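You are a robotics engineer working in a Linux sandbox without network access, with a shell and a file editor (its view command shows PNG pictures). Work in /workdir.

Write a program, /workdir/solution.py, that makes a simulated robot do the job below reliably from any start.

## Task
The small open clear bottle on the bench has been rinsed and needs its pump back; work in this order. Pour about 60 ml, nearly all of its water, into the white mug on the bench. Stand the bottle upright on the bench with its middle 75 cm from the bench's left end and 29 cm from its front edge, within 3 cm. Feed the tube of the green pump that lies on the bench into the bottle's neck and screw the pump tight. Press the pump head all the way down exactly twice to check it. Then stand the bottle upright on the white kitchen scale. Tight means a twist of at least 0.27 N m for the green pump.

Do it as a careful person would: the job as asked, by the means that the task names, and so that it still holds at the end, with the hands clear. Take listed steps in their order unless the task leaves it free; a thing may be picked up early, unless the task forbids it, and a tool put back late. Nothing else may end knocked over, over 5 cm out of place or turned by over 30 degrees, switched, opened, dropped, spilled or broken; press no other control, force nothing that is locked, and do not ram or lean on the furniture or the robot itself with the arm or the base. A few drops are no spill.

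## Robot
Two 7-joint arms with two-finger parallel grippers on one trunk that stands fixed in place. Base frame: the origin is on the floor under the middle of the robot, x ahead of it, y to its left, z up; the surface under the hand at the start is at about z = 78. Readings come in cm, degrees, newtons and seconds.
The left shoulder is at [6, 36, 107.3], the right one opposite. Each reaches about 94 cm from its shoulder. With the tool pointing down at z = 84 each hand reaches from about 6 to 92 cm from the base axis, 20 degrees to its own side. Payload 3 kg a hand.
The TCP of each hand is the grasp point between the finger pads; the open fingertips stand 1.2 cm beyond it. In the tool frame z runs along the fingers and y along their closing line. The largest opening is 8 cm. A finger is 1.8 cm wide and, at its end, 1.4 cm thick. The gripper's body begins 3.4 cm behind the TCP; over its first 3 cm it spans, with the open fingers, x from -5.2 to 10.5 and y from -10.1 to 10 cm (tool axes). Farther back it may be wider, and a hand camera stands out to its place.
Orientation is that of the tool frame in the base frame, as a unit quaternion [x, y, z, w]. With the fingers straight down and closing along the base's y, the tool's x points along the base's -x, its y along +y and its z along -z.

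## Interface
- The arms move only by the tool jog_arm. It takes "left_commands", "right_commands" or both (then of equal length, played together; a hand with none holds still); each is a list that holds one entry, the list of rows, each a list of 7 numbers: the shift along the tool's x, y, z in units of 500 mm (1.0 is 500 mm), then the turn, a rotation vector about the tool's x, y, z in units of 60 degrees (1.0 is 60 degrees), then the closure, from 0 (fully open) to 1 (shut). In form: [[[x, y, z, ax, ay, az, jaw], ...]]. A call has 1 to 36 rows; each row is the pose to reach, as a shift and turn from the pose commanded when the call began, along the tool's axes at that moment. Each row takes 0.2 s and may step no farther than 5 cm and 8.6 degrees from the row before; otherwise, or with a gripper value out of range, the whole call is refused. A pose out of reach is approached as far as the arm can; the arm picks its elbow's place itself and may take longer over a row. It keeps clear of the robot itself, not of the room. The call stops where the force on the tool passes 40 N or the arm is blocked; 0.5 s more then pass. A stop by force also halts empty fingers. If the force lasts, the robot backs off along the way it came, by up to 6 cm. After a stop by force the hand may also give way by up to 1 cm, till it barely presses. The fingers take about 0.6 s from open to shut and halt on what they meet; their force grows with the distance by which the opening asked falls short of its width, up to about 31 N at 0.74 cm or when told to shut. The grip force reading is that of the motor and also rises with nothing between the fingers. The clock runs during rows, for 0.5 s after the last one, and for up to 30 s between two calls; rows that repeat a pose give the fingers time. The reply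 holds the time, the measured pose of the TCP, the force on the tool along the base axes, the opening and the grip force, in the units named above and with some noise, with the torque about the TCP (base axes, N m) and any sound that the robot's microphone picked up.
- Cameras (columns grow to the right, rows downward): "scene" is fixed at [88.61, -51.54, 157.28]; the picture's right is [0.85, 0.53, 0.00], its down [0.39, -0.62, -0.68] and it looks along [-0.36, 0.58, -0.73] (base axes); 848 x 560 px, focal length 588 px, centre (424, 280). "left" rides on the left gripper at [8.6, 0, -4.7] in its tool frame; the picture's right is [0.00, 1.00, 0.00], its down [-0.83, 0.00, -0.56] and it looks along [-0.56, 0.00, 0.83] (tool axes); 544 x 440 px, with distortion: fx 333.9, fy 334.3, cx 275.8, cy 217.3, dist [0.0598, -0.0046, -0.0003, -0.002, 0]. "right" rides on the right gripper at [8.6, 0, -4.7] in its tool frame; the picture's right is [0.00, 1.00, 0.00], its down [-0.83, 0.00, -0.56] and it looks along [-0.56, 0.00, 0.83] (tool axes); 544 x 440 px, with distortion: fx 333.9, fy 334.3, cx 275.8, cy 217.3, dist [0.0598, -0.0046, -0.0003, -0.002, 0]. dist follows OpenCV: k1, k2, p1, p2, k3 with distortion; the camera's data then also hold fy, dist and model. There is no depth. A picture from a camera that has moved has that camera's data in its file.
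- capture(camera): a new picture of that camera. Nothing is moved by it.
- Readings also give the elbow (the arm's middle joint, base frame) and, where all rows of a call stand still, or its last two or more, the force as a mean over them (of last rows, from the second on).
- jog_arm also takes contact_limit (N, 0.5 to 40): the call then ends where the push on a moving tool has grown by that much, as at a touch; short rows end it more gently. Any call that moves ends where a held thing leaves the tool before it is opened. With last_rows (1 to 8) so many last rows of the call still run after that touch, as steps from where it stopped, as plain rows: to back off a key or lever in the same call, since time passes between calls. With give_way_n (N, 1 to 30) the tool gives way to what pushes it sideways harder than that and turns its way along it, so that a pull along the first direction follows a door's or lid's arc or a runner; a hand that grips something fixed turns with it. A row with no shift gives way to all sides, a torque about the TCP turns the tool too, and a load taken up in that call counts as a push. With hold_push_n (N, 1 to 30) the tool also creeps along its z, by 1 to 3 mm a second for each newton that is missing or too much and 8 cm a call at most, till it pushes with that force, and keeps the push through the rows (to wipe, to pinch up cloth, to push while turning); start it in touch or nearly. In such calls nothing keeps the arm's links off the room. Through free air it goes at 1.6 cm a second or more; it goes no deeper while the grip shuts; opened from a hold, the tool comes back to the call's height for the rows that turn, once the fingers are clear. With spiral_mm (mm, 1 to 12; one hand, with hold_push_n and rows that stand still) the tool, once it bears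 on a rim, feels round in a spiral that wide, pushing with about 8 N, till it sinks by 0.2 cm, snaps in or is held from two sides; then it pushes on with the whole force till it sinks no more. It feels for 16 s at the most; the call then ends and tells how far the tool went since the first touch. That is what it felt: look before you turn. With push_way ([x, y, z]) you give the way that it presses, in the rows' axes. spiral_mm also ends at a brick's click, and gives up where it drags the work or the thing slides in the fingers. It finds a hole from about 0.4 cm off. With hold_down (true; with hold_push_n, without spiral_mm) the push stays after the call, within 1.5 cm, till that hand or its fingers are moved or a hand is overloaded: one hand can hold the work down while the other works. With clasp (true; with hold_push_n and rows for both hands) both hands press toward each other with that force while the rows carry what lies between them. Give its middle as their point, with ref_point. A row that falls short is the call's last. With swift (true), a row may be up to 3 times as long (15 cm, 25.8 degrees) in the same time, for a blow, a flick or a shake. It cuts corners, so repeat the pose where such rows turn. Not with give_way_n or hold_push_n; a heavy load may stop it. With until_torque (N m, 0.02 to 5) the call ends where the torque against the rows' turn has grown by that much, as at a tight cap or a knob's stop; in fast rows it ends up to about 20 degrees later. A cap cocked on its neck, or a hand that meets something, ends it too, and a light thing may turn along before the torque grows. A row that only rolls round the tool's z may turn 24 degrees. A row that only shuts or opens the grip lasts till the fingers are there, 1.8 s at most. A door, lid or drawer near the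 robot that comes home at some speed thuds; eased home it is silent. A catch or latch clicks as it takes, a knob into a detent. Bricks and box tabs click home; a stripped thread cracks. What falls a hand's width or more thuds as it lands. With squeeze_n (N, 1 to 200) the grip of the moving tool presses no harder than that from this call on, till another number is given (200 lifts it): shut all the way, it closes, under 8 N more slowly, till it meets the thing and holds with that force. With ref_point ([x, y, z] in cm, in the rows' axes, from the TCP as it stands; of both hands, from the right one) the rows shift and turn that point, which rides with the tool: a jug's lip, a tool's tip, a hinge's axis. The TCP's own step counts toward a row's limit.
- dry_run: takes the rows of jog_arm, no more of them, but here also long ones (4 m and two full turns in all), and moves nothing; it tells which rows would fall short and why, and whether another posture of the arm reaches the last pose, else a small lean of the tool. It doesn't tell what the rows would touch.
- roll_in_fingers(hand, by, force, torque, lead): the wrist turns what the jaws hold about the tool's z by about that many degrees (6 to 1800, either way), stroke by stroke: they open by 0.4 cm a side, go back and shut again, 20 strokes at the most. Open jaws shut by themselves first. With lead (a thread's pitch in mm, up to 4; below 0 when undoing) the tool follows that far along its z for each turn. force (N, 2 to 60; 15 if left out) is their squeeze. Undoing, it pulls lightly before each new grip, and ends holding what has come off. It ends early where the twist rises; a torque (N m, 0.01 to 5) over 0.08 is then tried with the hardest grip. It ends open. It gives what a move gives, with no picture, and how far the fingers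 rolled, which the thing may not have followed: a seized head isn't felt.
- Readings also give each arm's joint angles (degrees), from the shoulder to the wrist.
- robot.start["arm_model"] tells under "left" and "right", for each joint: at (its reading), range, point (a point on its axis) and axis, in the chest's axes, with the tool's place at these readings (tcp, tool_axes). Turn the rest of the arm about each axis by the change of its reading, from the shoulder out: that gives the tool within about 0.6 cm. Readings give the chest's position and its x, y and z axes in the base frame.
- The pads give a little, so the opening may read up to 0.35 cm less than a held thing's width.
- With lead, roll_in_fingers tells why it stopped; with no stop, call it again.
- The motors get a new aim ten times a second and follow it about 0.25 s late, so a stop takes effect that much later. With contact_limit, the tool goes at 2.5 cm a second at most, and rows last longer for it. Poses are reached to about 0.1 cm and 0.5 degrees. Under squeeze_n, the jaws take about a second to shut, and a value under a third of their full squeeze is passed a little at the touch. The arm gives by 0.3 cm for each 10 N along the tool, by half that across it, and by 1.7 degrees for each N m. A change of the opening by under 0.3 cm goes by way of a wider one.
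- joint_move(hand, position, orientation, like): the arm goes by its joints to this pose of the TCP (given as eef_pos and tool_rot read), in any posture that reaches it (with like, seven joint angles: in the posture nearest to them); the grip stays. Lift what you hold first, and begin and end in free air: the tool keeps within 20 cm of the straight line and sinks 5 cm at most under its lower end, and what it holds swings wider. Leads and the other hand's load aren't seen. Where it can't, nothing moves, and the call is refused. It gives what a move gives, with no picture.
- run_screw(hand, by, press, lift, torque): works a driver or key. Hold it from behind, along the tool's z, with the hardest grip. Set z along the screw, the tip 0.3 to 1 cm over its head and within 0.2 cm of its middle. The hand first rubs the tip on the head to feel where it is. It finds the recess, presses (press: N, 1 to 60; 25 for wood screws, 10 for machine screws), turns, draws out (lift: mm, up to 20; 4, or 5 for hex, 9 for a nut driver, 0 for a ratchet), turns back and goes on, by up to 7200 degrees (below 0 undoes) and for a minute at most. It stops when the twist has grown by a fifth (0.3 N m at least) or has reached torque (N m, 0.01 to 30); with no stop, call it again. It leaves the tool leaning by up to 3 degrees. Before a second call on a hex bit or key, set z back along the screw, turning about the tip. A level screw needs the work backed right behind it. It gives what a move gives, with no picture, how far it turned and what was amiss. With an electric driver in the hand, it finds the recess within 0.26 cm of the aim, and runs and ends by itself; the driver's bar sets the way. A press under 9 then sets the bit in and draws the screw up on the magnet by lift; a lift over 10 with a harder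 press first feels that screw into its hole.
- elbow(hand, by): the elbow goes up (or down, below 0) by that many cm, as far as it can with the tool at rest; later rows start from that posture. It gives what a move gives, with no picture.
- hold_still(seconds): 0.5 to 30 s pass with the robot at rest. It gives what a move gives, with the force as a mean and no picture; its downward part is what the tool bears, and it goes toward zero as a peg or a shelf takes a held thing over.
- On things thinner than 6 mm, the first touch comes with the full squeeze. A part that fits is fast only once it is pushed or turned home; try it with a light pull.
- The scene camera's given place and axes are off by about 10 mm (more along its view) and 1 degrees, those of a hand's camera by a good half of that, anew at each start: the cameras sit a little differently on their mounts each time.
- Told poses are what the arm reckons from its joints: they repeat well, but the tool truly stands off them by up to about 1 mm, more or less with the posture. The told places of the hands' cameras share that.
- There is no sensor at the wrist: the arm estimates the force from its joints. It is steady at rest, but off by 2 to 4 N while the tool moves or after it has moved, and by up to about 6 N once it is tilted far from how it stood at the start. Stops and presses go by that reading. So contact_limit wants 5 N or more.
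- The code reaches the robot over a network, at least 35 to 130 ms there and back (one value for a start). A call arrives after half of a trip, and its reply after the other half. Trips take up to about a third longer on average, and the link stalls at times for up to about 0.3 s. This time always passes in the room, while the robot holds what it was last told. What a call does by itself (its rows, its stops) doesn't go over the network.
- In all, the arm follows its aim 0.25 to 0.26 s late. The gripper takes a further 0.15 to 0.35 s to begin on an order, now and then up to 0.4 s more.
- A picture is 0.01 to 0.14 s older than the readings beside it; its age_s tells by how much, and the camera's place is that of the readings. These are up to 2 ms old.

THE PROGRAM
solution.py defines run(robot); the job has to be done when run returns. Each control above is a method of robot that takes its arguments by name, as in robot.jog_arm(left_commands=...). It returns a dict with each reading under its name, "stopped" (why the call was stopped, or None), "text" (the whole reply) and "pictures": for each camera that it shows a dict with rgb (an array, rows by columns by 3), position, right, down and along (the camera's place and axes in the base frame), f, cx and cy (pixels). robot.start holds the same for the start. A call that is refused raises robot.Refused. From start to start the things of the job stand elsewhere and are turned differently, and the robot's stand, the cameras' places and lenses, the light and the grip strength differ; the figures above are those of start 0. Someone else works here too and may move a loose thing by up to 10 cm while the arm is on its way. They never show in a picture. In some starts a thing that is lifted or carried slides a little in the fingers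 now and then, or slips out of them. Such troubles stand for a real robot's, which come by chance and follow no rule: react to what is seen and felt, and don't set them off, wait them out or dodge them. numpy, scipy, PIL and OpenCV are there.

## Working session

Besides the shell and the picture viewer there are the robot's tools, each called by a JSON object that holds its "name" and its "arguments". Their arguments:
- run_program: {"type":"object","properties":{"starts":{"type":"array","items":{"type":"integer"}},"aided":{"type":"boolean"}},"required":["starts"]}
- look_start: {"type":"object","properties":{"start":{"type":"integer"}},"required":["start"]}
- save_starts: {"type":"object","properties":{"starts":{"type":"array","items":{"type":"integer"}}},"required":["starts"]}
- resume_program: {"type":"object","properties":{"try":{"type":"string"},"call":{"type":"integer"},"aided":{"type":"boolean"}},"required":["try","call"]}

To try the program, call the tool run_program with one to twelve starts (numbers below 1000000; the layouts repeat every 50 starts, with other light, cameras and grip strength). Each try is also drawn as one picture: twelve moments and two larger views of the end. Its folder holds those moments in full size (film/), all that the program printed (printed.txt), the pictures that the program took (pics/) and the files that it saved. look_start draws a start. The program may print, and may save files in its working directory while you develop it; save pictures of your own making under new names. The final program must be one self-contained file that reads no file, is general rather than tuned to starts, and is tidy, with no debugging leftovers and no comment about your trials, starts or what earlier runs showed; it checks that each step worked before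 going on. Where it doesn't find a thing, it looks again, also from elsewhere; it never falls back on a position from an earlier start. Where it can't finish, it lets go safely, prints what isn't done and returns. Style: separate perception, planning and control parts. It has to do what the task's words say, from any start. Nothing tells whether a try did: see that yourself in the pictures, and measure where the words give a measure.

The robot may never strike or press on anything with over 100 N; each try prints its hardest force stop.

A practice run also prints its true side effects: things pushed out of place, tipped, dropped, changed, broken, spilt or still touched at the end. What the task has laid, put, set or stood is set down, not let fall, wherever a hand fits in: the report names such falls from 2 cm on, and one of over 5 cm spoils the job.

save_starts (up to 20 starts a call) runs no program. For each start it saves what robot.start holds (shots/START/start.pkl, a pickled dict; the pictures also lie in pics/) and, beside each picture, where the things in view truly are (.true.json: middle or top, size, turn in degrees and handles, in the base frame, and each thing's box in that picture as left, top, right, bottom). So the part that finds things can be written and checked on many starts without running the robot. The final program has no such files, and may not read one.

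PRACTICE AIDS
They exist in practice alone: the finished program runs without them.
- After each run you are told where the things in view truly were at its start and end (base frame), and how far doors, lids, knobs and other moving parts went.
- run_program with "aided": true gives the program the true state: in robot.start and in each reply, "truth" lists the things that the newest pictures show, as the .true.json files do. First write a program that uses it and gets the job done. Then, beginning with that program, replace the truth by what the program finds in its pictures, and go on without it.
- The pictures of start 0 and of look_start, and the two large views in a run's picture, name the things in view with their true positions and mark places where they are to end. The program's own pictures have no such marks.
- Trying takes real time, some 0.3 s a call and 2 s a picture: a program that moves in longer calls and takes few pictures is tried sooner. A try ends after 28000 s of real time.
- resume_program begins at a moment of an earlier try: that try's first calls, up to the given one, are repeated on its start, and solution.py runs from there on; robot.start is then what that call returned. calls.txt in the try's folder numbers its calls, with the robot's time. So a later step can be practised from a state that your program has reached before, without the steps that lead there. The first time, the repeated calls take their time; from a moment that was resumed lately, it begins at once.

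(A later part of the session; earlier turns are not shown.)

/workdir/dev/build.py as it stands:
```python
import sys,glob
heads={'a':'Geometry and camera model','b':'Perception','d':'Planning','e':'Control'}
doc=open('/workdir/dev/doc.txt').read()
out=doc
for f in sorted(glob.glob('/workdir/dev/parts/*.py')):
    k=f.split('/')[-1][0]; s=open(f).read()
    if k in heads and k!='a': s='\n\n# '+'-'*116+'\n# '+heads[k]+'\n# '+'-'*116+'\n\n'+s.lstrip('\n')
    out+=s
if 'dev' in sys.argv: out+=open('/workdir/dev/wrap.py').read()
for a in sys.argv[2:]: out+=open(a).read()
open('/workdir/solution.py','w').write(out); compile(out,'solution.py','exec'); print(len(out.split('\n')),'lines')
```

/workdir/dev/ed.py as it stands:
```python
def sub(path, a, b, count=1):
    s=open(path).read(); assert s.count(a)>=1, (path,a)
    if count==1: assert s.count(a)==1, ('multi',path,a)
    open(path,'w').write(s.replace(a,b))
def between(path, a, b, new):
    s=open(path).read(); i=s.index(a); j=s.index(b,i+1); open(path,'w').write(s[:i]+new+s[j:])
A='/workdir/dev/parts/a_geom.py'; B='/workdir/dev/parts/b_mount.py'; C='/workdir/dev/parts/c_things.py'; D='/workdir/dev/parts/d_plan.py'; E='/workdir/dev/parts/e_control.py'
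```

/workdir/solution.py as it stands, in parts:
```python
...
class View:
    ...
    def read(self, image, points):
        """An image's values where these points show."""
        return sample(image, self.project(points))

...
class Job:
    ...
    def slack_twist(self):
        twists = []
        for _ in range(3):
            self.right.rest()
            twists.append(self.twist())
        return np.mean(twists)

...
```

```bash
cd /workdir && python - <<'EOF'
exec(open('dev/ed.py').read())
sub(E,"""        twists = []
        for _ in range(20):""","""        twists = []
        for _ in range(28):""")
EOF
python dev/build.py && cp solution.py dev/final_candidate1.py && sed -n 1,270p solution.py
```

```text
1721 lines
"""Empties the clear bottle into the mug, screws its pump back on, tests the pump and stands the bottle on the scale.

Lengths are in cm and angles in degrees, in the base frame. A pose is (place of the TCP, matrix of the tool's axes).
"""
import itertools
from collections import namedtuple

import cv2
import numpy as np
from scipy.ndimage import binary_fill_holes
from scipy.optimize import minimize
from scipy.spatial.transform import Rotation

X, Y, Z = np.eye(3)
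BENCH_Z = 78.0


def unit(v):
    v = np.asarray(v, float)
    return v / np.linalg.norm(v, axis=-1, keepdims=True)


def turn(axis, degrees):
    return Rotation.from_rotvec(np.radians(degrees) * unit(axis)).as_matrix()


def heading(degrees):
    """Level unit vector(s) at these angles from the base's x."""
    a = np.radians(degrees)
    return np.stack([np.cos(a), np.sin(a), np.zeros_like(a)], -1)


def bearing(v):
    return float(np.degrees(np.arctan2(v[1], v[0])))


def wrap(degrees):
    return (degrees + 180) % 360 - 180


def at_height(place, z):
    return np.array([place[0], place[1], z], float)


def apart(a, b):
    """Distance of two places, seen from above."""
    return float(np.hypot(a[0] - b[0], a[1] - b[1]))


def hand_frame(yaw, pitch):
    """Tool axes with the fingers toward yaw, pitched down, and the camera on top."""
    z = np.cos(np.radians(pitch)) * heading(yaw) - np.sin(np.radians(pitch)) * Z
    x = np.sin(np.radians(pitch)) * heading(yaw) + np.cos(np.radians(pitch)) * Z
    return np.column_stack([x, np.cross(z, x), z])


def sample(image, uv):
    """Bilinear samples of an image at pixel places; zero outside of it."""
    flat = np.nan_to_num(uv.reshape(-1, 2), nan=-9.0).clip(-9, 9999).astype(np.float32)
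    count = len(flat)
    flat = np.pad(flat, ((0, -count % 1024), (0, 0))).reshape(-1, 1024, 2)
    values = cv2.remap(image, flat, None, cv2.INTER_LINEAR)
    return values.reshape((-1,) + image.shape[2:])[:count].reshape(uv.shape[:-1] + image.shape[2:])


def blur(image, sigma):
    return cv2.GaussianBlur(image.astype(np.float32), (0, 0), sigma)


def search(score, centre, span, step):
    """Best (parameters, score) on a grid; score takes an array with one candidate in each row."""
    axes = [c + s * np.arange(-round(w / s), round(w / s) + 1) for c, w, s in zip(centre, span, step)]
    grid = np.array(list(itertools.product(*axes)))
    values = np.concatenate([score(grid[i:i + 2000]) for i in range(0, len(grid), 2000)])
    return grid[values.argmax()], float(values.max())


def refine(score, centre, step, rounds=4):
    """Climbs from centre in steps that halve each round."""
    best, step = np.array(centre, float), np.array(step, float)
    offsets = np.array(list(itertools.product((0, -1, 1), repeat=len(best))))
    for _ in range(rounds):
        for _ in range(6):
            values = score(best + offsets * step)
            best = best + offsets[values.argmax()] * step
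            if values.argmax() == 0:
                break
        step = step / 2
    return best, float(values.max())


class View:
    """A picture and the camera model that maps the base frame into it."""

    def __init__(self, picture, mount=(0, 0, 0, 0), wood=None):
        axes = unit([picture["right"], picture["down"], picture["along"]])
        self.origin = np.array(picture["position"], float) + np.array(mount[:3]) @ axes
        self.axes = turn(Z, mount[3]).T @ axes
        self.focal = np.array([picture["f"], picture.get("fy", picture["f"])], float)
        self.centre = np.array([picture["cx"], picture["cy"]], float)
        self.distortion = np.array(picture.get("dist", np.zeros(5)), float)
        self.rgb = np.asarray(picture["rgb"], np.float32)
        self.light = np.log(self.rgb.mean(2) + 6)
        red, green, blue = np.moveaxis(np.log(blur(self.rgb, 0.8) + 6), -1, 0)
        self.warmth = red - blue
        self.green = green - np.maximum(red, blue)
        self.wood, self.wood_light = wood or self.bench_colour()
        self.neutral = np.clip((self.wood - self.warmth) / 0.16 - 0.2, 0, 1) * (self.green < 0.2)
        self.free = np.ones(self.light.shape, np.float32)
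        self._cache = {}

    def bench_colour(self):
        """Warmth (red over blue) and brightness of the bench's wood under this camera's colour cast."""
        uv = self.project(box(np.arange(44.0, 90), np.arange(-40.0, 40), (BENCH_Z,)))
        inside = sample(np.ones_like(self.light), uv) > 0.99
        if inside.sum() < 50:
            return float(np.median(self.warmth)), float(np.median(self.light))
        light, warmth = sample(self.light, uv)[inside], sample(self.warmth, uv)[inside]
        return float(np.percentile(warmth[light > np.percentile(light, 30)], 60)), float(np.percentile(light, 60))

    def pixels(self, local):
        """Pixel places of points given in the camera's axes."""
        depth = np.maximum(local[..., 2], 1e-3)
        x, y = (local[..., 0] / depth).clip(-2, 2), (local[..., 1] / depth).clip(-2, 2)
        k1, k2, p1, p2, k3 = self.distortion
        r = x * x + y * y
        gain = 1 + r * (k1 + r * (k2 + r * k3))
        u = x * gain + 2 * p1 * x * y + p2 * (r + 2 * x * x)
        v = y * gain + 2 * p2 * x * y + p1 * (r + 2 * y * y)
        return np.stack([u, v], -1) * self.focal + self.centre

    def project(self, points):
        return self.pixels((points - self.origin) @ self.axes.T)

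    def on_level(self, uv, z):
        """Where the rays through these pixels meet the level plane at height z."""
        matrix = np.array([[self.focal[0], 0, self.centre[0]], [0, self.focal[1], self.centre[1]], [0, 0, 1]])
        flat = cv2.undistortPoints(np.asarray(uv, float).reshape(-1, 1, 2), matrix, self.distortion).reshape(-1, 2)
        rays = np.c_[flat, np.ones(len(flat))] @ self.axes
        return self.origin + rays * ((z - self.origin[2]) / rays[:, 2:])

    def hide(self, solid):
        """Marks what lies behind a convex solid (its corners, base frame) as unseen."""
        corners = np.round(self.project(solid)).astype(np.int32)
        cv2.fillConvexPoly(self.free, cv2.convexHull(corners), 0)

    def read(self, image, points):
        """An image's values where these points show."""
        return sample(image, self.project(points))

    def pixels_per_cm(self, point):
        return self.focal[0] / np.linalg.norm(point - self.origin)

    def slope(self, sigma):
        """Gradient of the log brightness, in steps per blur width."""
        if ("slope", sigma) not in self._cache:
            smooth = blur(self.light, sigma)
            self._cache["slope", sigma] = np.dstack(np.gradient(smooth)[::-1]) * np.float32(2.5 * sigma)
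        return self._cache["slope", sigma]

    def lines(self, sigma):
        """Direction (as a doubled angle) and clearness of edges of either sign, spread by sigma."""
        sigma = max(round(sigma * 2) / 2, 0.5)
        if ("lines", sigma) not in self._cache:
            gx, gy = np.moveaxis(self.slope(1.0), -1, 0)
            tensor = blur(np.dstack([gx * gx - gy * gy, 2 * gx * gy, gx * gx + gy * gy]), 0.8)
            grain = 6 * np.percentile(tensor[..., 2], 40) + 0.002
            self._cache["lines", sigma] = blur(tensor[..., :2] / (tensor[..., 2:] + grain), sigma)
        return self._cache["lines", sigma]

    def follows(self, segments, sigma):
        """How well edges run along each segment (1 is best, 0 is chance), and whether it is in sight."""
        uv = self.project(segments)
        middle, normal = across(uv[..., 0, :], uv[..., 1, :])
        nx, ny = normal[..., 0], normal[..., 1]
        field = sample(self.lines(sigma), middle)
        return field[..., 0] * (nx * nx - ny * ny) + field[..., 1] * 2 * nx * ny, sample(self.free, middle)


def across(uv_a, uv_b):
    """Middles and unit normals of short picture segments."""
    along = uv_b - uv_a
    along = along / (np.linalg.norm(along, axis=-1, keepdims=True) + 1e-9)
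    return (uv_a + uv_b) / 2, np.stack([along[..., 1], -along[..., 0]], -1)


def ring(radius, z, count=36, start=0, end=360):
    """Segments along a level circle about the z axis."""
    points = radius * heading(np.linspace(start, end, count + 1)) + z * Z
    return np.stack([points[:-1], points[1:]], 1)


def box(xs, ys, zs):
    return np.array(list(itertools.product(xs, ys, zs)), float)


def seen_mean(values, seen, least):
    """Mean of the values that are in sight; with fewer than `least` of them it fades out."""
    return (values * seen).sum(-1) / np.maximum(seen.sum(-1), least)


def places(xy, z=BENCH_Z):
    return np.c_[xy[:, :2], np.full(len(xy), z)]


def anywhere(xy):
    return np.ones(len(xy), bool)


def peaks(score, centre, reach, step, count, gap):
    """The best few (x, y) of a score, at least gap apart, in a square about centre."""
    offsets = np.arange(-reach, reach + step / 2, step)
    grid = np.array(centre[:2]) + np.array(list(itertools.product(offsets, offsets)))
    values = np.concatenate([score(grid[i:i + 2000]) for i in range(0, len(grid), 2000)])
    found = []
    for _ in range(count):
        if values.max() == -np.inf:
            break
        found.append(grid[values.argmax()])
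        values[np.linalg.norm(grid - found[-1], axis=1) < gap] = -np.inf
    return found


# --------------------------------------------------------------------------------------------------------------------
# Perception
# --------------------------------------------------------------------------------------------------------------------

def pad_outline(opening):
    """Segments (tool axes) along the finger pads' outline as the hand camera sees it, dark side in."""
    half, side, tip, round_, back = opening / 2, 0.86, 1.2, 0.46, -0.53
    corner = [(round_ * (1 - np.sin(a)) - side, half, tip - round_ * (1 - np.cos(a)))
              for a in np.radians([0, 20, 40, 60, 80])]
    lines = [[(0.665, half + d, 1.117) for d in np.linspace(0.8, 0.1, 8)],
             corner + [(-side, half, 0.62)],
             [(-side, half, back + d) for d in np.linspace(0.6, 0.1, 4)],
             [(-side, half + d, back) for d in np.linspace(0.1, 0.7, 4)]]
    segments = np.array([pair for line in lines for pair in zip(line[:-1], line[1:])])
    return np.concatenate([segments, segments[:, ::-1] * [1, -1, 1]])


def find_mount(shots):
    """Shift (camera axes) and roll of a hand camera on its mount, from (picture, tool pose, opening) shots."""
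    seen = []
    for picture, (tcp, axes), opening in shots:
        view = View(picture)
        seen.append((view, (tcp + pad_outline(opening) @ axes.T - view.origin) @ view.axes.T))

    def fit(sigma):
        def score(mounts):
            cos, sin = (f(np.radians(mounts[:, 3]))[:, None, None] for f in (np.cos, np.sin))
            total = 0
            for view, pads in seen:
                x, y, z = np.moveaxis(pads - mounts[:, None, None, :3], -1, 0)
                uv = view.pixels(np.stack([cos * x + sin * y, cos * y - sin * x, z], -1))
                middle, normal = across(uv[:, :, 0], uv[:, :, 1])
                step = -(sample(view.slope(sigma), middle) * normal).sum(-1)
                total = total + (step / (np.abs(step) + 1)).mean(1)
            return total / len(seen)
        return score

    mount, _ = search(fit(4), [0, 0, 0, 0], [1.4, 1.4, 2.4, 0], [0.14, 0.14, 0.3, 1])
    mount, _ = refine(fit(2.5), mount, [0.08, 0.08, 0.12, 0.5], 2)
    return refine(fit(1.2), mount, [0.03, 0.03, 0.05, 0.3], 3)


def hide_fingers(view, tool, opening):
    tcp, axes = tool
    for side in (1, -1):
        tip = box((-0.95, 0.95), side * (opening / 2 + np.array([-0.02, 1.5])), (-0.6, 1.25))
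        root = box((-1.2, 1.2), side * (opening / 2 + np.array([0.7, 3.2])), (-2.4,))
```

```bash
cd /workdir && sed -n 270,685p solution.py
```

```text
        root = box((-1.2, 1.2), side * (opening / 2 + np.array([0.7, 3.2])), (-2.4,))
        view.hide(tcp + np.vstack([tip, root]) @ axes.T)


def find_bench_corner(view):
    """Front left corner of the bench and the direction from its front edge inward, or None."""
    red, warmth = blur(np.log(view.rgb[..., 0] + 6), 0.7), blur(view.warmth, 1.0)

    def edge(points, inward):
        """A step up in red or in warmth across each line of points, with wood behind it."""
        inner, outer = view.project(points + 0.4 * inward), view.project(points - 0.4 * inward)
        rise = np.maximum(sample(red, inner) - sample(red, outer), 2 * (sample(warmth, inner) - sample(warmth, outer)))
        wood = np.min([view.read(warmth, points + d * inward) for d in (0.8, 2.5, 5)], 0) > view.wood - 0.1
        return seen_mean(np.tanh(rise / 0.25) * wood, sample(view.free, inner) * sample(view.free, outer),
                         0.6 * points.shape[1])

    below = at_height(view.origin, BENCH_Z)

    def front(lines):
        inward = heading(lines[:, 1])[:, None]
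        along = np.cross(Z, inward) * np.linspace(-25, 20, 46)[:, None]
        return edge(below + lines[:, :1, None] * X + along, inward)

    (ahead, angle), front_fit = search(front, [-10, 0], [25, 6], [0.2, 0.5])
    start, inward = below + ahead * X, heading(angle)
    leftward = np.cross(Z, inward)
    (aside,), end_fit = search(
        lambda offsets: edge(start + offsets[:, :, None] * leftward + np.arange(1.0, 21)[:, None] * inward, -leftward),
        [20], [30], [0.2])
    return (start + aside * leftward, angle) if min(front_fit, end_fit) > 0.65 else None


BOTTLE_PROFILE = np.array([(0.4, 2.45, 1.9), (2.5, 2.45, 1.9), (4.6, 2.45, 1.9), (6.7, 2.45, 1.9), (8.8, 2.45, 1.9),
                           (9.5, 2.25, 1.8), (11.1, 1.25, 1.2), (11.6, 1.17, 1.17), (12.7, 1.17, 1.17)])
MOUTH_Z, MOUTH_RADIUS, LYING_AXIS = 12.78, 1.15, 2.0


def silhouette(eyes, profile, pieces):
    """Segments along the sides of an oval body (rows of z and half axes) as seen from each eye, and which exist."""
    ex, ey, ez = eyes.T[..., None]
    share = np.repeat(np.linspace(0, 1, pieces + 1), 2)[1:-1]
    low, high = profile[:-1, None], profile[1:, None]
    z, a, b = (low + (high - low) * share[:, None]).reshape(-1, 3).T
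    dz, da, db = np.repeat((high - low)[:, 0], len(share), 0).T
    grazing = (a * b - (z - ez) * (da * b + a * db) / (2 * dz)) / (np.hypot(b * ex, a * ey) + 1e-6)
    angle = np.arctan2(a * ey, b * ex) + np.array([1, -1])[:, None, None] * np.arccos(grazing.clip(-1, 1))
    points = np.stack([a * np.cos(angle), b * np.sin(angle), np.broadcast_to(z, angle.shape)], -1)
    exists = (np.abs(grazing) < 0.9).reshape(len(eyes), -1, 2).all(-1)
    return np.hstack(points).reshape(len(eyes), -1, 2, 3), np.hstack([exists, exists])


def yawed(degrees):
    """For each angle, the axes (as rows) of a thing that is turned so far about the upright."""
    x = heading(degrees)
    return np.stack([x, np.cross(Z, x), np.broadcast_to(Z, x.shape)], 1)


def standing(poses):
    """Feet and axes (as rows) of bottles that stand at these (x, y, yaw)."""
    return places(poses), yawed(poses[:, 2])


def lying(poses):
    """Feet and axes (as rows) of bottles that lie at these (x, y of the middle, direction of the mouth, roll)."""
    along = heading(poses[:, 2])
    flat = np.stack([np.cross(Z, along), np.broadcast_to(Z, along.shape), along], 1)
    return places(poses, BENCH_Z + LYING_AXIS) - MOUTH_Z / 2 * along, yawed(poses[:, 3]) @ flat


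def bottle_outline(eye, feet, frames):
    """Segments along the outline of these bottles as seen from eye, and which of them exist."""
    eyes = np.einsum("nij,nj->ni", frames, eye - feet)
    segments, exists = ([part] for part in silhouette(eyes, BOTTLE_PROFILE, 3))
    steep = np.hypot(eyes[:, :1], eyes[:, 1:2]) < 0.45 * eyes[:, 2:]
    for shape, shows in ((ring(MOUTH_RADIUS, MOUTH_Z, 12), np.ones_like(steep)),
                         (ring(1, 8.8, 32) * [2.42, 1.87, 1], steep)):
        segments.append(np.broadcast_to(shape, (len(feet),) + shape.shape))
        exists.append(np.repeat(shows, len(shape), 1))
    return feet[:, None, None] + np.concatenate(segments, 1) @ frames[:, None], np.concatenate(exists, 1)


def fit_outline(view, placed, start, span, grid, step):
    """The bottle's pose, as placed takes it, by its outline, and the fit; first on a grid, then in finer steps."""
    def fit(spread):
        def score(poses):
            segments, exists = bottle_outline(view.origin, *placed(poses))
            values, seen = view.follows(segments, spread * view.pixels_per_cm(at_height(start, 85)))
            return seen_mean(values, seen * exists, 0.85 * exists.sum(1))
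        return score

    pose, _ = search(fit(0.2), start, span, grid)
    pose, _ = refine(fit(0.12), pose, step, 2)
    return refine(fit(0.04), pose, np.array(step) / 2.5, 2)


def glassy(view, near):
    """An image that is high on clear plastic: greyer than the wood about it, streaky, and not white, dark or green."""
    size = view.pixels_per_cm(at_height(near, 83))
    warmth = blur(view.warmth, 0.25 * size)
    patch = cv2.getStructuringElement(cv2.MORPH_ELLIPSE, (int(3.75 * size) | 1,) * 2)
    wood = cv2.resize(cv2.morphologyEx(warmth[::2, ::2], cv2.MORPH_CLOSE, patch), warmth.shape[::-1])
    grey = np.clip((wood - warmth - 0.02) / 0.06, 0, 1)
    slope = np.linalg.norm(view.slope(0.8), axis=2)
    streaky = np.clip(slope / np.percentile(slope, 40) / 4 - 0.6, 0, 1)
    light, (low, high) = blur(view.light, 0.5 * size), sorted((view.wood_light, view.bench_colour()[1]))
    other = np.clip((light - high - 0.13) / 0.3, 0, 1) + np.clip(2 * (low - light) - 1, 0, 1)
    clear = 0.3 * grey + 0.15 * streaky
    return blur(clear - (view.green > 0.2), 0.6 * size) - 1.2 * blur(clear, 3.5 * size) - 0.7 * other


def along_axis(view, image, feet, frames):
    """An image's mean along each bottle's axis."""
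    axis = feet[:, None] + np.arange(1.5, 10, 2)[:, None] * frames[:, None, 2]
    return seen_mean(view.read(image, axis), view.read(view.free, axis), 5)


def find_bottle(view, near, reach, allowed):
    """The standing bottle's (x, y, yaw) from above, by its glassy look and its outline, and the fit."""
    image = glassy(view, near)

    def glass(xy):
        return np.where(allowed(xy), along_axis(view, image, *standing(places(xy, 0))), -np.inf)

    fits = [fit_outline(view, standing, [*xy, 0], [2.1, 2.1, 60], [0.3, 0.3, 60], [0.15, 0.15, 30])
            for xy in peaks(glass, near, reach, 0.7, 4, 4)]
    return max(((pose, fit + glass(pose[None])[0]) for pose, fit in fits), key=lambda f: f[1], default=(None, 0))


def find_fallen_bottle(view, near, reach, allowed):
    """The lying bottle's (x, y, direction of the mouth, roll), and the fit."""
    image, directions = glassy(view, near) + 0.3 * blur(view.neutral, 3) - 0.15, np.arange(0, 180, 20.0)

    def glass(xy):
        poses = np.array([(x, y, direction, 0) for x, y in xy for direction in directions])
        return along_axis(view, image, *lying(poses)).reshape(len(xy), -1)

    fits = [fit_outline(view, lying, [*xy, directions[glass([xy]).argmax()] + flip, 0], [2.5, 2.5, 12, 0],
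                        [0.5, 0.5, 6, 1], [0.25, 0.25, 3, 45])
            for xy in peaks(lambda xy: np.where(allowed(xy), glass(xy).max(1), -np.inf), near, reach, 1.2, 4, 5)
            for flip in (0, 180)]
    return max(((pose, fit + 2 * along_axis(view, image, *lying(pose[None]))[0]) for pose, fit in fits),
               key=lambda f: f[1], default=(None, 0))


def find_mouth(view, expected, axes, span):
    """Middle of the bottle's mouth from close by, and the fit; span bounds the search along the bottle's axes."""
    eye = (view.origin - expected) @ axes
    near = bearing(eye)
    neck = np.concatenate([ring(MOUTH_RADIUS, 0, 48), ring(1.05, 0, 16, near - 100, near + 100),
                           ring(1.06, -1.53, 6, near + 135, near + 225), ring(1.28, -1.32, 12, near - 70, near + 70),
                           ring(1.18, -1.6, 12, near - 70, near + 70),
                           silhouette(eye[None], np.array([(-1.2, 1.2, 1.2), (-0.15, 1.2, 1.2)]), 8)[0][0]])
    frames = yawed(np.arange(0, 180, 15.0))
    shoulders, exist = silhouette(frames @ eye, BOTTLE_PROFILE[3:7] - (MOUTH_Z, 0, 0), 4)
    shoulders = shoulders @ frames[:, None]

    def edges(shape, shifts, sigma):
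        points = expected + (shifts[:, None] + shape.reshape(-1, 3)) @ axes.T
        return view.follows(points.reshape(len(shifts), *shape.shape), sigma)

    def fit(sigma, whole):
        def score(shifts):
            value = seen_mean(*edges(neck, shifts, sigma), 80)
            if whole:
                values, seen = edges(shoulders, shifts, sigma + 1)
                value = 0.7 * value + 0.3 * seen_mean(values, seen * exist, 14).max(1)
            return value - 0.03 * np.linalg.norm(shifts, axis=1)
        return score

    step = np.array([0.1, 0.08, 0.08])
    starts = [search(fit(4, False), [0, 0, height], [*span[:2], span[2] / 5], step)[0]
              for height in np.linspace(-0.8, 0.8, 5) * span[2]]
    shift, _ = max((refine(fit(2, True), start, step / 2, 1) for start in starts), key=lambda found: found[1])
    shift, quality = refine(fit(1, True), shift, step / 4, 2)
    return expected + axes @ shift, quality


MUG_RADIUS, MUG_TOP = 3.9, 87.5


def find_mug(view, near, reach, allowed, share=0.85):
    """Middle of the mug's rim, a thin white ring of which at least that share is in sight, and the fit."""
    edges = np.concatenate([ring(MUG_RADIUS, 0, 24), ring(MUG_RADIUS - 0.42, 0, 24)])
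    spokes = heading(np.arange(0, 360, 15.0))
    size = view.pixels_per_cm(at_height(near, MUG_TOP))

    def fit(spread):
        def score(xy):
            middles = places(xy, MUG_TOP)[:, None]
            inner, top, outer = (view.project(middles + (MUG_RADIUS + d) * spokes) for d in (-0.9, -0.2, 0.5))
            ridge = sample(view.light, top) - (sample(view.light, inner) + sample(view.light, outer)) / 2
            white = seen_mean(np.clip(ridge / 0.3, -1, 1), sample(view.free, top), share * len(spokes))
            round_ = seen_mean(*view.follows(middles[:, None] + edges, spread * size), share * len(edges))
            return np.where(allowed(xy), (round_ + white) / 2, -np.inf)
        return score

    fits = [refine(fit(0.06), xy, [0.2, 0.2], 3) for xy in peaks(fit(0.25), near, reach, 0.4, 5, 3)]
    return max(fits, key=lambda f: f[1], default=(None, 0))


def hide_mug(view, mug):
    view.hide(at_height(mug, 0) + np.vstack([disc(MUG_RADIUS, z) for z in (BENCH_Z, MUG_TOP)]))


def water_tint(view, mug):
    """How much bluer the mug's floor, as far as it shows through the mouth, is than its rim."""
    def warmth(points, shows):
        return seen_mean(view.read(view.warmth, points), view.read(view.free, points) * shows, 1)

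    top = at_height(mug, MUG_TOP)
    floor = at_height(mug, BENCH_Z + 1.5) + np.vstack([disc(radius, 0) for radius in (0.7, 1.4, 2.0, 2.6)])
    shows = np.linalg.norm(view.on_level(view.project(floor), MUG_TOP) - top, axis=1) < MUG_RADIUS - 0.7
    return warmth(top + disc(MUG_RADIUS - 0.2, 0), True) - warmth(floor, shows)


SCALE_HALF, SCALE_TOP = np.array([11.0, 8.5, 0]), 79.8


def find_scale(view, near, reach, share=0.85, yaws=(0, 90)):
    """The white scale's (x, y, yaw), with yaw pointing away from its keys, and the fit; yaws is (middle, span)."""
    along = np.linspace(-0.8, 0.8, 9)
    border = np.array([(s, t, 0) for s in (1, -1) for t in along] + [(t, s, 0) for s in (1, -1) for t in along])
    outward = np.where(np.abs(border) == 1, border, 0)

    def laid(poses, shape):
        x = heading(poses[:, 2])[:, None]
        return places(poses, SCALE_TOP)[:, None] + shape[:, :1] * x + shape[:, 1:2] * np.cross(Z, x)

    def fit(margin):
        def score(poses):
            inner, outer = (view.project(laid(poses, border * SCALE_HALF + d * outward)) for d in (-margin, margin))
            step = np.tanh((sample(view.light, inner) - sample(view.light, outer)) / 0.3)
            return seen_mean(step * np.minimum(4 * sample(view.neutral, inner) + 0.3, 1),
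                             sample(view.free, inner) * sample(view.free, outer), share * len(border))
        return score

    pose, _ = search(fit(1.5), [near[0], near[1], yaws[0]], [reach, reach, yaws[1]], [1.5, 1.5, 10])
    pose, _ = refine(fit(0.8), pose, [1, 1, 5], 2)
    pose, quality = refine(fit(0.3), pose, [0.3, 0.3, 1.5], 2)
    keys = box(np.arange(-9.5, -6.9, 0.3), np.arange(-6.5, 6.6, 0.3), (0,))
    dark = (view.light - blur(view.light, 8) < -0.3) * view.free
    here, opposite = (view.read(dark, laid(pose[None], end * keys)).sum() for end in (1, -1))
    return pose + [0, 0, 180 * (opposite > here)], quality


def disc(radius, z, x=0.0):
    return radius * heading(np.arange(0, 360, 15.0)) + [x, 0, z]


COLLAR_RADIUS, COLLAR_FOOT, HEAD_TOP, TUBE_TIP, STROKE = 1.39, -0.73, 3.88, -11.8, 1.1
COLLAR_Z = MOUTH_Z - 0.4


def pump_parts():
    """Convex parts (corners, green or not) of the pump: origin in the collar, z toward the head, x along the spout."""
    return [(np.vstack([disc(COLLAR_RADIUS, COLLAR_FOOT), disc(COLLAR_RADIUS, 0.62), disc(1.27, 0.73)]), True),
            (np.vstack([disc(0.89, 0.73), disc(0.89, 0.92)]), False),
            (np.vstack([disc(0.3, 0.92), disc(0.3, 2.36)]), False),
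            (np.vstack([disc(0.6, 2.36), disc(0.6, 3.3)]), True),
            (np.vstack([disc(0.8, 3.25), disc(1.02, 3.52), disc(0.77, HEAD_TOP),
                        disc(0.38, 3.27, 2.5), disc(0.38, 3.6, 2.5)]), True)]


def fit_pump(view, pose_of, starts, steps):
    """Fits the pump's green silhouette; pose_of turns parameters into (origin, axes). Gives them and the overlap."""
    parts, steps = pump_parts(), np.array(steps)
    origin, axes = pose_of(starts[0])
    uv = view.project(origin + box((-3.6, 3.6), (-3.6, 3.6), (-2, 5)) @ axes.T)
    u0, v0 = np.maximum(uv.min(0), 0).astype(int)
    u1, v1 = np.maximum(uv.max(0), 0).astype(int)
    green = np.clip((view.green[v0:v1, u0:u1] - 0.22) / 0.3, 0, 1)
    if green.sum() < 20:
        return np.array(starts[0], float), 0.0
    enclosed = binary_fill_holes(view.green[v0:v1, u0:u1] > 0.15) & (green < 1)
    highlights = cv2.morphologyEx(enclosed.astype(np.uint8), cv2.MORPH_OPEN, np.ones((7, 7)))
    free = view.free[v0:v1, u0:u1] * (1 - highlights)
    green = green * free

    def overlap(parameters):
        origin, axes = pose_of(parameters)
        eye = (view.origin - origin) @ axes[:, 2]
        drawn = np.zeros(free.shape, np.uint8)
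        for corners, is_green in sorted(parts, key=lambda part: -abs(part[0][:, 2].mean() - eye)):
            outline = np.round((view.project(origin + corners @ axes.T) - [u0, v0]) * 16).astype(np.int32)
            cv2.fillConvexPoly(drawn, cv2.convexHull(outline), 255 * is_green, cv2.LINE_AA, 4)
        drawn = drawn * free / 255
        both = (drawn * green).sum()
        return float(both / (drawn.sum() + green.sum() - both))

    best = np.array(max(starts, key=overlap), float)
    simplex = np.vstack([np.zeros(len(best)), np.eye(len(best))])
    for scale in (1.0, 0.4):
        result = minimize(lambda move: -overlap(best + move * steps), simplex[0], method="Nelder-Mead",
                          options={"initial_simplex": scale * simplex, "xatol": 0.02, "fatol": 1e-4, "maxfev": 250})
        best = best + result.x * steps
    return best, -result.fun


def lying_pump(parameters, z=BENCH_Z + 1.4):
    """Pose of a level pump from (x, y, direction of the head, roll of the spout from straight up)."""
    x, y, yaw, roll = parameters
    spout = turn(heading(yaw), roll) @ Z
    return np.array([x, y, z]), np.column_stack([spout, np.cross(heading(yaw), spout), heading(yaw)])


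def green_patches(view, near, reach, z):
    """Middles, taken to be at height z, of the strongly green patches that are about as large as the pump."""
    green = (view.green > 0.4) & (view.free > 0)
    gap = int(1.8 * view.pixels_per_cm(at_height(near, z))) + 1
    count, labels = cv2.connectedComponents(cv2.dilate(green.astype(np.uint8), np.ones((gap, gap), np.uint8)))
    for label in range(1, count):
        rows, columns = np.nonzero((labels == label) & green)
        if len(rows) >= 25:
            spots = view.on_level(np.c_[columns, rows], z)
            if apart(spots.mean(0), near) < reach and 0.8 < np.linalg.norm(spots.std(0)) < 4.5:
                yield spots.mean(0)


def fit_lying_pump(view, starts, z=BENCH_Z + 1.4):
    return fit_pump(view, lambda parameters: lying_pump(parameters, z), starts, [0.4, 0.4, 10, 20])


def find_pump(view, near, reach, z=BENCH_Z + 1.4, rolls=(-112, 112)):
    """Parameters of the lying pump, and the fit."""
    fits = [fit_lying_pump(view, [(*(middle - 1.5 * heading(yaw))[:2], yaw, roll)
                                  for yaw in range(quarter, quarter + 90, 15) for roll in rolls], z)
            for middle in green_patches(view, near, reach, z) for quarter in range(0, 360, 90)]
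    return max(fits, key=lambda f: f[1], default=(None, 0))


def find_collar(view, expected, axes):
    """Middle of the pump's collar from close by, by its sides and its lower edge, and the fit; axes are the pump's."""
    eye = (view.origin - expected) @ axes
    half = np.degrees(np.arccos(COLLAR_RADIUS / np.hypot(*eye[:2])))
    first, last = bearing(eye) - half, bearing(eye) + half
    heights = np.linspace(-0.62, 0.5, 15)[:, None] * Z
    line = np.vstack([COLLAR_RADIUS * heading(first) + heights[::-1],
                      (COLLAR_RADIUS - 0.02) * heading(np.linspace(first, last, 21)) + COLLAR_FOOT * Z,
                      COLLAR_RADIUS * heading(last) + heights])
    shape = np.stack([line[:-1], line[1:]], 1)
    green = np.maximum(view.rgb[..., 1] - np.maximum(view.rgb[..., 0], view.rgb[..., 2]), 0)
    green = np.minimum(green / max(np.percentile(green, 97), 30), 1)

    def fit(width):
        image = blur(green, 0.6 * width)

        def score(shifts):
            uv = view.project(expected + (shifts[:, None, None] + shape) @ axes.T)
            middle, normal = across(uv[:, :, 0], uv[:, :, 1])
            inner, outer = middle + width * normal, middle - width * normal
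            return seen_mean(np.tanh(2 * (sample(image, inner) - sample(image, outer))),
                             sample(view.free, inner) * sample(view.free, outer), 30)
        return score

    shift, _ = search(fit(7), [0, 0, 0], [0.9, 0.9, 1.2], [0.1, 0.1, 0.1])
    shift, _ = refine(fit(3), shift, [0.06, 0.06, 0.06], 2)
    shift, quality = refine(fit(1.8), shift, [0.03, 0.03, 0.03], 3)
    return expected + axes @ shift, quality


def find_neck(view, expected, axes, span, capped):
    """The bottle's mouth from close by, and the fit; under the pump it is told by the collar."""
    if not capped:
        return find_mouth(view, expected, axes, span)
    sunk = (MOUTH_Z - COLLAR_Z) * axes[:, 2]
    collar, fit = find_collar(view, expected - sunk, axes)
    return collar + sunk, fit


def find_capped_bottle(view, near, reach, ground):
    """Foot of the bottle that stands at the height ground, by the pump that is on it, and the fit."""
    fits = []
    for middle in green_patches(view, near, reach, ground + COLLAR_Z + 1.6):
        place, fit = fit_pump(view, lambda p: (at_height(p, ground + COLLAR_Z), turn(Z, p[2])),
                              [(*(middle - 0.4 * heading(yaw))[:2], yaw) for yaw in range(0, 360, 30)], [0.4, 0.4, 20])
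        fits.append((at_height(place, ground), fit))
    return max(fits, key=lambda f: f[1], default=(None, 0))


def find_fallen_capped_bottle(view, near, reach, ground):
    """The (x, y, direction of the mouth) of the bottle that lies at the height ground, by its pump, and the fit."""
    pump, fit = find_pump(view, near, reach + 8, ground + LYING_AXIS, range(0, 360, 45))
    if pump is None:
        return None, 0
    return np.array([*(pump[:2] - (COLLAR_Z - MOUTH_Z / 2) * heading(pump[2])[:2]), pump[2]]), fit


def find_held_pump(view, tool):
    """The pump between the fingers: its collar in the tool's axes, the tool's pitch that has it upright, the fit."""
    def pose_of(parameters):
        x, z, pitch, roll = parameters
        return tool[0] + tool[1] @ (x, 0, z), tool[1] @ hand_frame(0, pitch).T @ turn(Z, roll)

    starts = list(itertools.product((0, -0.6), (0.25, 0.75), (14,), range(0, 360, 30)))
    (x, z, pitch, _), fit = fit_pump(view, pose_of, starts, [0.2, 0.15, 3, 10])
    return (np.array([x, 0, z]), pitch), fit


# The least fit at which a thing counts as seen, and how far from the goal each thing is looked for.
SURE = {"bottle": 0.55, "near bottle": 0.42, "fallen bottle": 0.62, "capped bottle": 0.7, "mouth": 0.22, "collar": 0.33,
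        "mug": 0.72, "near mug": 0.6, "water": 0.05, "scale": 0.6, "pump": 0.72, "held pump": 0.65}
SEARCHED = {"bottle": 30, "mug": 42, "scale": 36, "pump": 45}


# --------------------------------------------------------------------------------------------------------------------
# Planning
# --------------------------------------------------------------------------------------------------------------------

SIDES = {"left": 1, "right": -1}
CAMERA = np.array([8.6, 0, -4.7])
PAD_MIDDLE = 0.3
PUMP_PITCH, RAISING_PITCH = 14, 8
THREAD_LEAD = 0.33
TIGHT, TWIST_NOISE = 0.27, 0.12
CARRY_Z, CLEAR_Z = 96.0, 104.0
WRIST, EASY_REACH = 21.0, 76.5
```

```bash
cd /workdir && python - <<'EOF'
exec(open('dev/ed.py').read())
bar='# '+'-'*116+'\n'
sub(A,"""from scipy.spatial.transform import Rotation

X, Y, Z""","""from scipy.spatial.transform import Rotation


"""+bar+"# Geometry and camera model\n"+bar+"""
X, Y, Z""")
EOF
python dev/build.py && cp solution.py dev/final_candidate1.py && sed -n 1,26p solution.py && grep -nE "open\(|pickle|truth|debug|trial|start [0-9]" solution.py; awk 'length>120' solution.py | wc -l; python -m pyflakes solution.py 2>&1 | head; md5sum solution.py
```

```text
1726 lines
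"""Empties the clear bottle into the mug, screws its pump back on, tests the pump and stands the bottle on the scale.

Lengths are in cm and angles in degrees, in the base frame. A pose is (place of the TCP, matrix of the tool's axes).
"""
import itertools
from collections import namedtuple

import cv2
import numpy as np
from scipy.ndimage import binary_fill_holes
from scipy.optimize import minimize
from scipy.spatial.transform import Rotation


# --------------------------------------------------------------------------------------------------------------------
# Geometry and camera model
# --------------------------------------------------------------------------------------------------------------------

X, Y, Z = np.eye(3)
BENCH_Z = 78.0


def unit(v):
    v = np.asarray(v, float)
    return v / np.linalg.norm(v, axis=-1, keepdims=True)

0
python3.13: No module named pyflakes
501978db796c69d4c20a8a9129a3df12  solution.py
```

{"name": "run_program", "arguments": {"starts": [30,31,32,33,34,35,36,37,38,39]}}

```text
start 30: the program ran to its end; ended at 357 s after 255 calls; force stops 0; side effects: none; picture: runs/036_start30/film.png
truly, at the start (base frame, cm): clear bottle middle [56.5, 6.9, 84.4], turned -22.0 degrees; mug middle [90.1, -14.9, 82.7], turned 93.0 degrees; bench top [88.0, -10.0, 78.0], turned -90.0 degrees; green pump head middle [56.0, -19.5, 79.2], slid to -0.0 (shut 0.0, open 1.1); kitchen scale pan top [79.8, 18.0, 79.8], turned -90.0 degrees; green pump middle [64.5, -20.0, 79.4], turned -90.0 degrees; kitchen scale tare button middle [69.4, 12.5, 79.9], slid to -0.0 (shut 0.0, open 0.2)
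truly, at the end (base frame, cm): clear bottle middle [80.1, 17.3, 86.2], turned -40.0 degrees; mug middle [90.1, -14.9, 82.7], turned 93.0 degrees; bench top [88.0, -10.0, 78.0], turned -90.0 degrees; green pump head middle [79.8, 16.9, 95.4], slid to -0.0 (shut 0.0, open 1.1); kitchen scale pan top [79.8, 18.0, 79.8], turned -90.0 degrees
truly, parts that move: green pump head slides from 0 (shut) to 11 (open) mm: -0 at the start, -0 to 11 on the way, -0 at the end; kitchen scale tare button slides from 0 (shut) to 2 (open) mm: -0 at the start, -0 to -0 on the way, -0 at the end; kettle lid turns from 0 (shut) to 82 (open) degrees: -0 at the start, -0 to -0 on the way, -0 at the end
Done.

start 31: the program ran to its end; ended at 346 s after 241 calls; force stops 0; side effects: none; picture: runs/036_start31/film.png
truly, at the start (base frame, cm): clear bottle middle [47.0, 10.0, 84.4], turned -90.0 degrees; mug middle [82.5, 6.5, 82.7], turned 155.0 degrees; bench top [78.0, -5.0, 78.0], turned -90.0 degrees; green pump head middle [46.0, -14.5, 79.2], slid to -0.0 (shut 0.0, open 1.1); kitchen scale pan top [69.8, 23.0, 79.8], turned -90.0 degrees; kitchen scale tare button middle [59.4, 17.5, 79.9], slid to -0.0 (shut 0.0, open 0.2); kitchen scale middle [68.0, 23.0, 78.9], turned -90.0 degrees; refill bottle cap middle [96.0, 28.0, 95.0], turned -82.0 degrees; green pump middle [54.5, -15.0, 79.4], turned -90.0 degrees; refill bottle cap middle [97.0, 14.0, 95.0], turned -100.0 degrees; small funnel middle [78.0, -24.0, 81.6], turned -90.0 degrees; soap refill bottle middle [96.0, 28.0, 86.8], turned -82.0 degrees
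truly, at the end (base frame, cm): clear bottle middle [70.0, 22.6, 86.2], turned -92.0 degrees; mug middle [82.5, 6.5, 82.7], turned 155.0 degrees; bench top [78.0, -5.0, 78.0], turned -90.0 degrees; green pump head middle [69.8, 22.1, 95.4], slid to -0.0 (shut 0.0, open 1.1); kitchen scale pan top [69.8, 23.0, 79.8], turned -90.0 degrees
truly, parts that move: green pump head slides from 0 (shut) to 11 (open) mm: -0 at the start, -0 to 11 on the way, -0 at the end; kitchen scale tare button slides from 0 (shut) to 2 (open) mm: -0 at the start, -0 to -0 on the way, -0 at the end
Done.

start 32: the program ran to its end; ended at 361 s after 262 calls; force stops 0; side effects: none; picture: runs/036_start32/film.png
truly, at the start (base frame, cm): clear bottle middle [63.6, 6.9, 84.4], turned 59.0 degrees; mug middle [84.2, -5.8, 82.7], turned 119.0 degrees; bench top [93.0, -10.0, 78.0], turned -90.0 degrees; green pump head middle [61.0, -19.5, 79.2], slid to -0.0 (shut 0.0, open 1.1); kitchen scale pan top [84.8, 18.0, 79.8], turned -90.0 degrees; green pump middle [69.5, -20.0, 79.4], turned -90.0 degrees
truly, at the end (base frame, cm): clear bottle middle [84.8, 17.8, 86.2], turned 46.0 degrees; mug middle [84.2, -5.8, 82.7], turned 119.0 degrees; bench top [93.0, -10.0, 78.0], turned -90.0 degrees; green pump head middle [84.5, 17.4, 95.4], slid to -0.0 (shut 0.0, open 1.1); kitchen scale pan top [84.8, 18.0, 79.8], turned -90.0 degrees
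truly, parts that move: green pump head slides from 0 (shut) to 11 (open) mm: -0 at the start, -0 to 11 on the way, -0 at the end; kitchen scale tare button slides from 0 (shut) to 2 (open) mm: -0 at the start, -0 to -0 on the way, -0 at the end
Done.

start 33: the program ran to its end; ended at 349 s after 239 calls; force stops 0; side effects: none; picture: runs/036_start33/film.png
truly, at the start (base frame, cm): clear bottle middle [53.2, 11.1, 84.4], turned 91.0 degrees; mug middle [84.6, 0.6, 82.7], turned 18.0 degrees; bench top [83.0, -5.0, 78.0], turned -90.0 degrees; green pump head middle [51.0, -14.5, 79.2], slid to -0.0 (shut 0.0, open 1.1); kitchen scale pan top [74.8, 23.0, 79.8], turned -90.0 degrees; green pump middle [59.5, -15.0, 79.4], turned -90.0 degrees; kitchen scale tare button middle [64.4, 17.5, 79.9], slid to -0.0 (shut 0.0, open 0.2); kitchen scale middle [73.0, 23.0, 78.9], turned -90.0 degrees; small funnel middle [83.0, -24.0, 81.6], turned -90.0 degrees
truly, at the end (base frame, cm): clear bottle middle [74.7, 22.2, 86.2], turned 90.0 degrees; mug middle [84.6, 0.6, 82.7], turned 18.0 degrees; bench top [83.0, -5.0, 78.0], turned -90.0 degrees; green pump head middle [74.5, 21.7, 95.4], slid to -0.0 (shut 0.0, open 1.1); kitchen scale pan top [74.8, 23.0, 79.8], turned -90.0 degrees
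truly, parts that move: green pump head slides from 0 (shut) to 11 (open) mm: -0 at the start, -0 to 11 on the way, -0 at the end; kitchen scale tare button slides from 0 (shut) to 2 (open) mm: -0 at the start, -0 to -0 on the way, -0 at the end
Done.

start 34: the program ran to its end; ended at 354 s after 255 calls; force stops 0; side effects: none; picture: runs/036_start34/film.png
truly, at the start (base frame, cm): clear bottle middle [60.2, 16.5, 84.4], turned -79.0 degrees; mug middle [83.9, -6.1, 82.7], turned -85.0 degrees; bench top [88.0, 0.0, 78.0], turned -90.0 degrees; green pump head middle [56.0, -9.5, 79.2], slid to -0.0 (shut 0.0, open 1.1); kitchen scale pan top [79.8, 28.0, 79.8], turned -90.0 degrees; green pump middle [64.5, -10.0, 79.4], turned -90.0 degrees; kitchen scale tare button middle [69.4, 22.5, 79.9], slid to -0.0 (shut 0.0, open 0.2)
truly, at the end (base frame, cm): clear bottle middle [80.1, 28.1, 86.2], turned -82.0 degrees; mug middle [83.9, -6.1, 82.7], turned -85.0 degrees; green pump head middle [79.8, 27.7, 95.4], slid to -0.0 (shut 0.0, open 1.1)
truly, parts that move: green pump head slides from 0 (shut) to 11 (open) mm: -0 at the start, -0 to 11 on the way, -0 at the end; kitchen scale tare button slides from 0 (shut) to 2 (open) mm: -0 at the start, -0 to -0 on the way, -0 at the end
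Done.

start 35: the program ran to its end; ended at 361 s after 262 calls; force stops 0; side effects: none; picture: runs/036_start35/film.png
truly, at the start (base frame, cm): clear bottle middle [41.3, 4.8, 84.4], turned 13.0 degrees; mug middle [78.4, 1.3, 82.7], turned -95.0 degrees; bench top [73.0, -10.0, 78.0], turned -90.0 degrees; green pump head middle [41.0, -19.5, 79.2], slid to -0.0 (shut 0.0, open 1.1); kitchen scale pan top [64.8, 18.0, 79.8], turned -90.0 degrees; kitchen scale tare button middle [54.4, 12.5, 79.9], slid to -0.0 (shut 0.0, open 0.2); kitchen scale middle [63.0, 18.0, 78.9], turned -90.0 degrees; green pump middle [49.5, -20.0, 79.4], turned -90.0 degrees; small funnel middle [73.0, -29.0, 81.6], turned -90.0 degrees; lid middle [92.0, -34.0, 99.0], turned -85.0 degrees; kettle lid middle [80.1, -63.5, 99.5], turned to -0.0 degrees (shut 0.0, open 82.0)
truly, at the end (base frame, cm): clear bottle middle [64.3, 18.2, 86.2], turned 10.0 degrees; mug middle [78.4, 1.3, 82.7], turned -95.0 degrees; bench top [73.0, -10.0, 78.0], turned -90.0 degrees; green pump head middle [64.0, 17.8, 95.4], slid to -0.0 (shut 0.0, open 1.1); kitchen scale pan top [64.8, 18.0, 79.8], turned -90.0 degrees; kettle lid middle [80.1, -63.5, 99.5], turned to -0.0 degrees (shut 0.0, open 82.0)
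truly, parts that move: green pump head slides from 0 (shut) to 11 (open) mm: -0 at the start, -0 to 11 on the way, -0 at the end; kitchen scale tare button slides from 0 (shut) to 2 (open) mm: -0 at the start, -0 to -0 on the way, -0 at the end; kettle lid turns from 0 (shut) to 82 (open) degrees: -0 at the start, -0 to -0 on the way, -0 at the end
Done.

start 36: the program ran to its end; ended at 590 s after 317 calls; force stops 0; side effects: bottle/cap does not stay where it was left; picture: runs/036_start36/film.png
truly, at the start (base frame, cm): clear bottle middle [51.8, 13.2, 84.4], turned 112.0 degrees; mug middle [63.5, 13.8, 82.7], turned -3.0 degrees; bench top [83.0, 0.0, 78.0], turned -90.0 degrees; green pump head middle [51.0, -9.5, 79.2], slid to -0.0 (shut 0.0, open 1.1); kitchen scale pan top [74.8, 28.0, 79.8], turned -90.0 degrees; green pump middle [59.5, -10.0, 79.4], turned -90.0 degrees; small funnel middle [83.0, -19.0, 81.6], turned -90.0 degrees; lid middle [102.0, -24.0, 99.0], turned -85.0 degrees; kitchen scale tare button middle [64.4, 22.5, 79.9], slid to -0.0 (shut 0.0, open 0.2); kitchen scale middle [73.0, 28.0, 78.9], turned -90.0 degrees
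truly, at the end (base frame, cm): clear bottle middle [60.7, 5.0, 84.4], turned 152.0 degrees; mug middle [63.5, 13.8, 82.7], turned -3.0 degrees; bench top [83.0, 0.0, 78.0], turned -90.0 degrees; green pump head middle [51.9, -8.5, 79.5], slid to -0.0 (shut 0.0, open 1.1); kitchen scale pan top [74.8, 28.0, 79.8], turned -90.0 degrees
truly, parts that move: green pump head slides from 0 (shut) to 11 (open) mm: -0 at the start, -0 to -0 on the way, -0 at the end; kitchen scale tare button slides from 0 (shut) to 2 (open) mm: -0 at the start, -0 to -0 on the way, -0 at the end
Could not feed the pump's tube into the neck: there is no room for the hand beside the bottle
Could not feed the pump's tube into the neck: there is no room for the hand beside the bottle
Could not feed the pump's tube into the neck: there is no room for the hand beside the bottle
Could not feed the pump's tube into the neck: there is no room for the hand beside the bottle
Could not feed the pump's tube into the neck: there is no room for the hand beside the bottle
Could not feed the pump's tube into the neck: there is no room for the hand beside the bottle
Could not feed the pump's tube into the neck: there is no room for the hand beside the bottle
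Could not feed the pump's tube into the neck: there is no room for the hand beside the bottle
Not done: feed the pump's tube into the neck; screw the pump tight; press the pump twice; stand the bottle on the scale

start 37: the program ran to its end; ended at 386 s after 277 calls; force stops 0; side effects: none; picture: runs/036_start37/film.png
truly, at the start (base frame, cm): clear bottle middle [64.8, 3.1, 84.4], turned 163.0 degrees; mug middle [92.6, -16.4, 82.7], turned 168.0 degrees; bench top [93.0, -10.0, 78.0], turned -90.0 degrees; green pump head middle [61.0, -19.5, 79.2], slid to -0.0 (shut 0.0, open 1.1); kitchen scale pan top [84.8, 18.0, 79.8], turned -90.0 degrees; green pump middle [69.5, -20.0, 79.4], turned -90.0 degrees
truly, at the end (base frame, cm): clear bottle middle [85.1, 17.3, 86.2], turned 141.0 degrees; mug middle [92.6, -16.4, 82.7], turned 168.0 degrees; bench top [93.0, -10.0, 78.0], turned -90.0 degrees; green pump head middle [84.6, 17.0, 95.4], slid to -0.0 (shut 0.0, open 1.1); kitchen scale pan top [84.8, 18.0, 79.8], turned -90.0 degrees
truly, parts that move: green pump head slides from 0 (shut) to 11 (open) mm: -0 at the start, -0 to 11 on the way, -0 at the end; kitchen scale tare button slides from 0 (shut) to 2 (open) mm: -0 at the start, -0 to -0 on the way, -0 at the end; kettle lid turns from 0 (shut) to 82 (open) degrees: -0 at the start, -0 to -0 on the way, -0 at the end
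Done.

start 38: the program ran to its end; ended at 371 s after 246 calls; force stops 0; side effects: none; picture: runs/036_start38/film.png
truly, at the start (base frame, cm): clear bottle middle [62.9, 8.0, 84.4], turned 91.0 degrees; mug middle [89.9, -6.3, 82.7], turned -170.0 degrees; bench top [88.0, -5.0, 78.0], turned -90.0 degrees; green pump head middle [56.0, -14.5, 79.2], slid to -0.0 (shut 0.0, open 1.1); kitchen scale pan top [79.8, 23.0, 79.8], turned -90.0 degrees; green pump middle [64.5, -15.0, 79.4], turned -90.0 degrees; kitchen scale tare button middle [69.4, 17.5, 79.9], slid to -0.0 (shut 0.0, open 0.2); kitchen scale middle [78.0, 23.0, 78.9], turned -90.0 degrees; small funnel middle [88.0, -24.0, 81.6], turned -90.0 degrees
truly, at the end (base frame, cm): clear bottle middle [79.9, 22.9, 86.2], turned 88.0 degrees; mug middle [89.9, -6.3, 82.7], turned -170.0 degrees; bench top [88.0, -5.0, 78.0], turned -90.0 degrees; green pump head middle [79.7, 22.5, 95.4], slid to -0.0 (shut 0.0, open 1.1); kitchen scale pan top [79.8, 23.0, 79.8], turned -90.0 degrees
truly, parts that move: green pump head slides from 0 (shut) to 11 (open) mm: -0 at the start, -0 to 11 on the way, -0 at the end; kitchen scale tare button slides from 0 (shut) to 2 (open) mm: -0 at the start, -0 to -0 on the way, -0 at the end
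Done.

start 39: the program ran to its end; ended at 354 s after 257 calls; force stops 0; side effects: none; picture: runs/036_start39/film.png
truly, at the start (base frame, cm): clear bottle middle [55.4, 4.5, 84.4], turned 103.0 degrees; mug middle [88.7, -1.3, 82.7], turned 118.0 degrees; bench top [83.0, -10.0, 78.0], turned -90.0 degrees; green pump head middle [51.0, -19.5, 79.2], slid to -0.0 (shut 0.0, open 1.1); kitchen scale pan top [74.8, 18.0, 79.8], turned -90.0 degrees; kitchen scale tare button middle [64.4, 12.5, 79.9], slid to -0.0 (shut 0.0, open 0.2); kitchen scale middle [73.0, 18.0, 78.9], turned -90.0 degrees; green pump middle [59.5, -20.0, 79.4], turned -90.0 degrees; refill bottle cap middle [101.0, 23.0, 95.0], turned -82.0 degrees; refill bottle cap middle [102.0, 9.0, 95.0], turned -100.0 degrees
truly, at the end (base frame, cm): clear bottle middle [74.8, 18.1, 86.2], turned 97.0 degrees; mug middle [88.7, -1.3, 82.7], turned 118.0 degrees; bench top [83.0, -10.0, 78.0], turned -90.0 degrees; green pump head middle [74.5, 17.7, 95.4], slid to -0.0 (shut 0.0, open 1.1); kitchen scale pan top [74.8, 18.0, 79.8], turned -90.0 degrees
truly, parts that move: green pump head slides from 0 (shut) to 11 (open) mm: -0 at the start, -0 to 11 on the way, -0 at the end; kitchen scale tare button slides from 0 (shut) to 2 (open) mm: -0 at the start, -0 to -0 on the way, -0 at the end
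Done.
```

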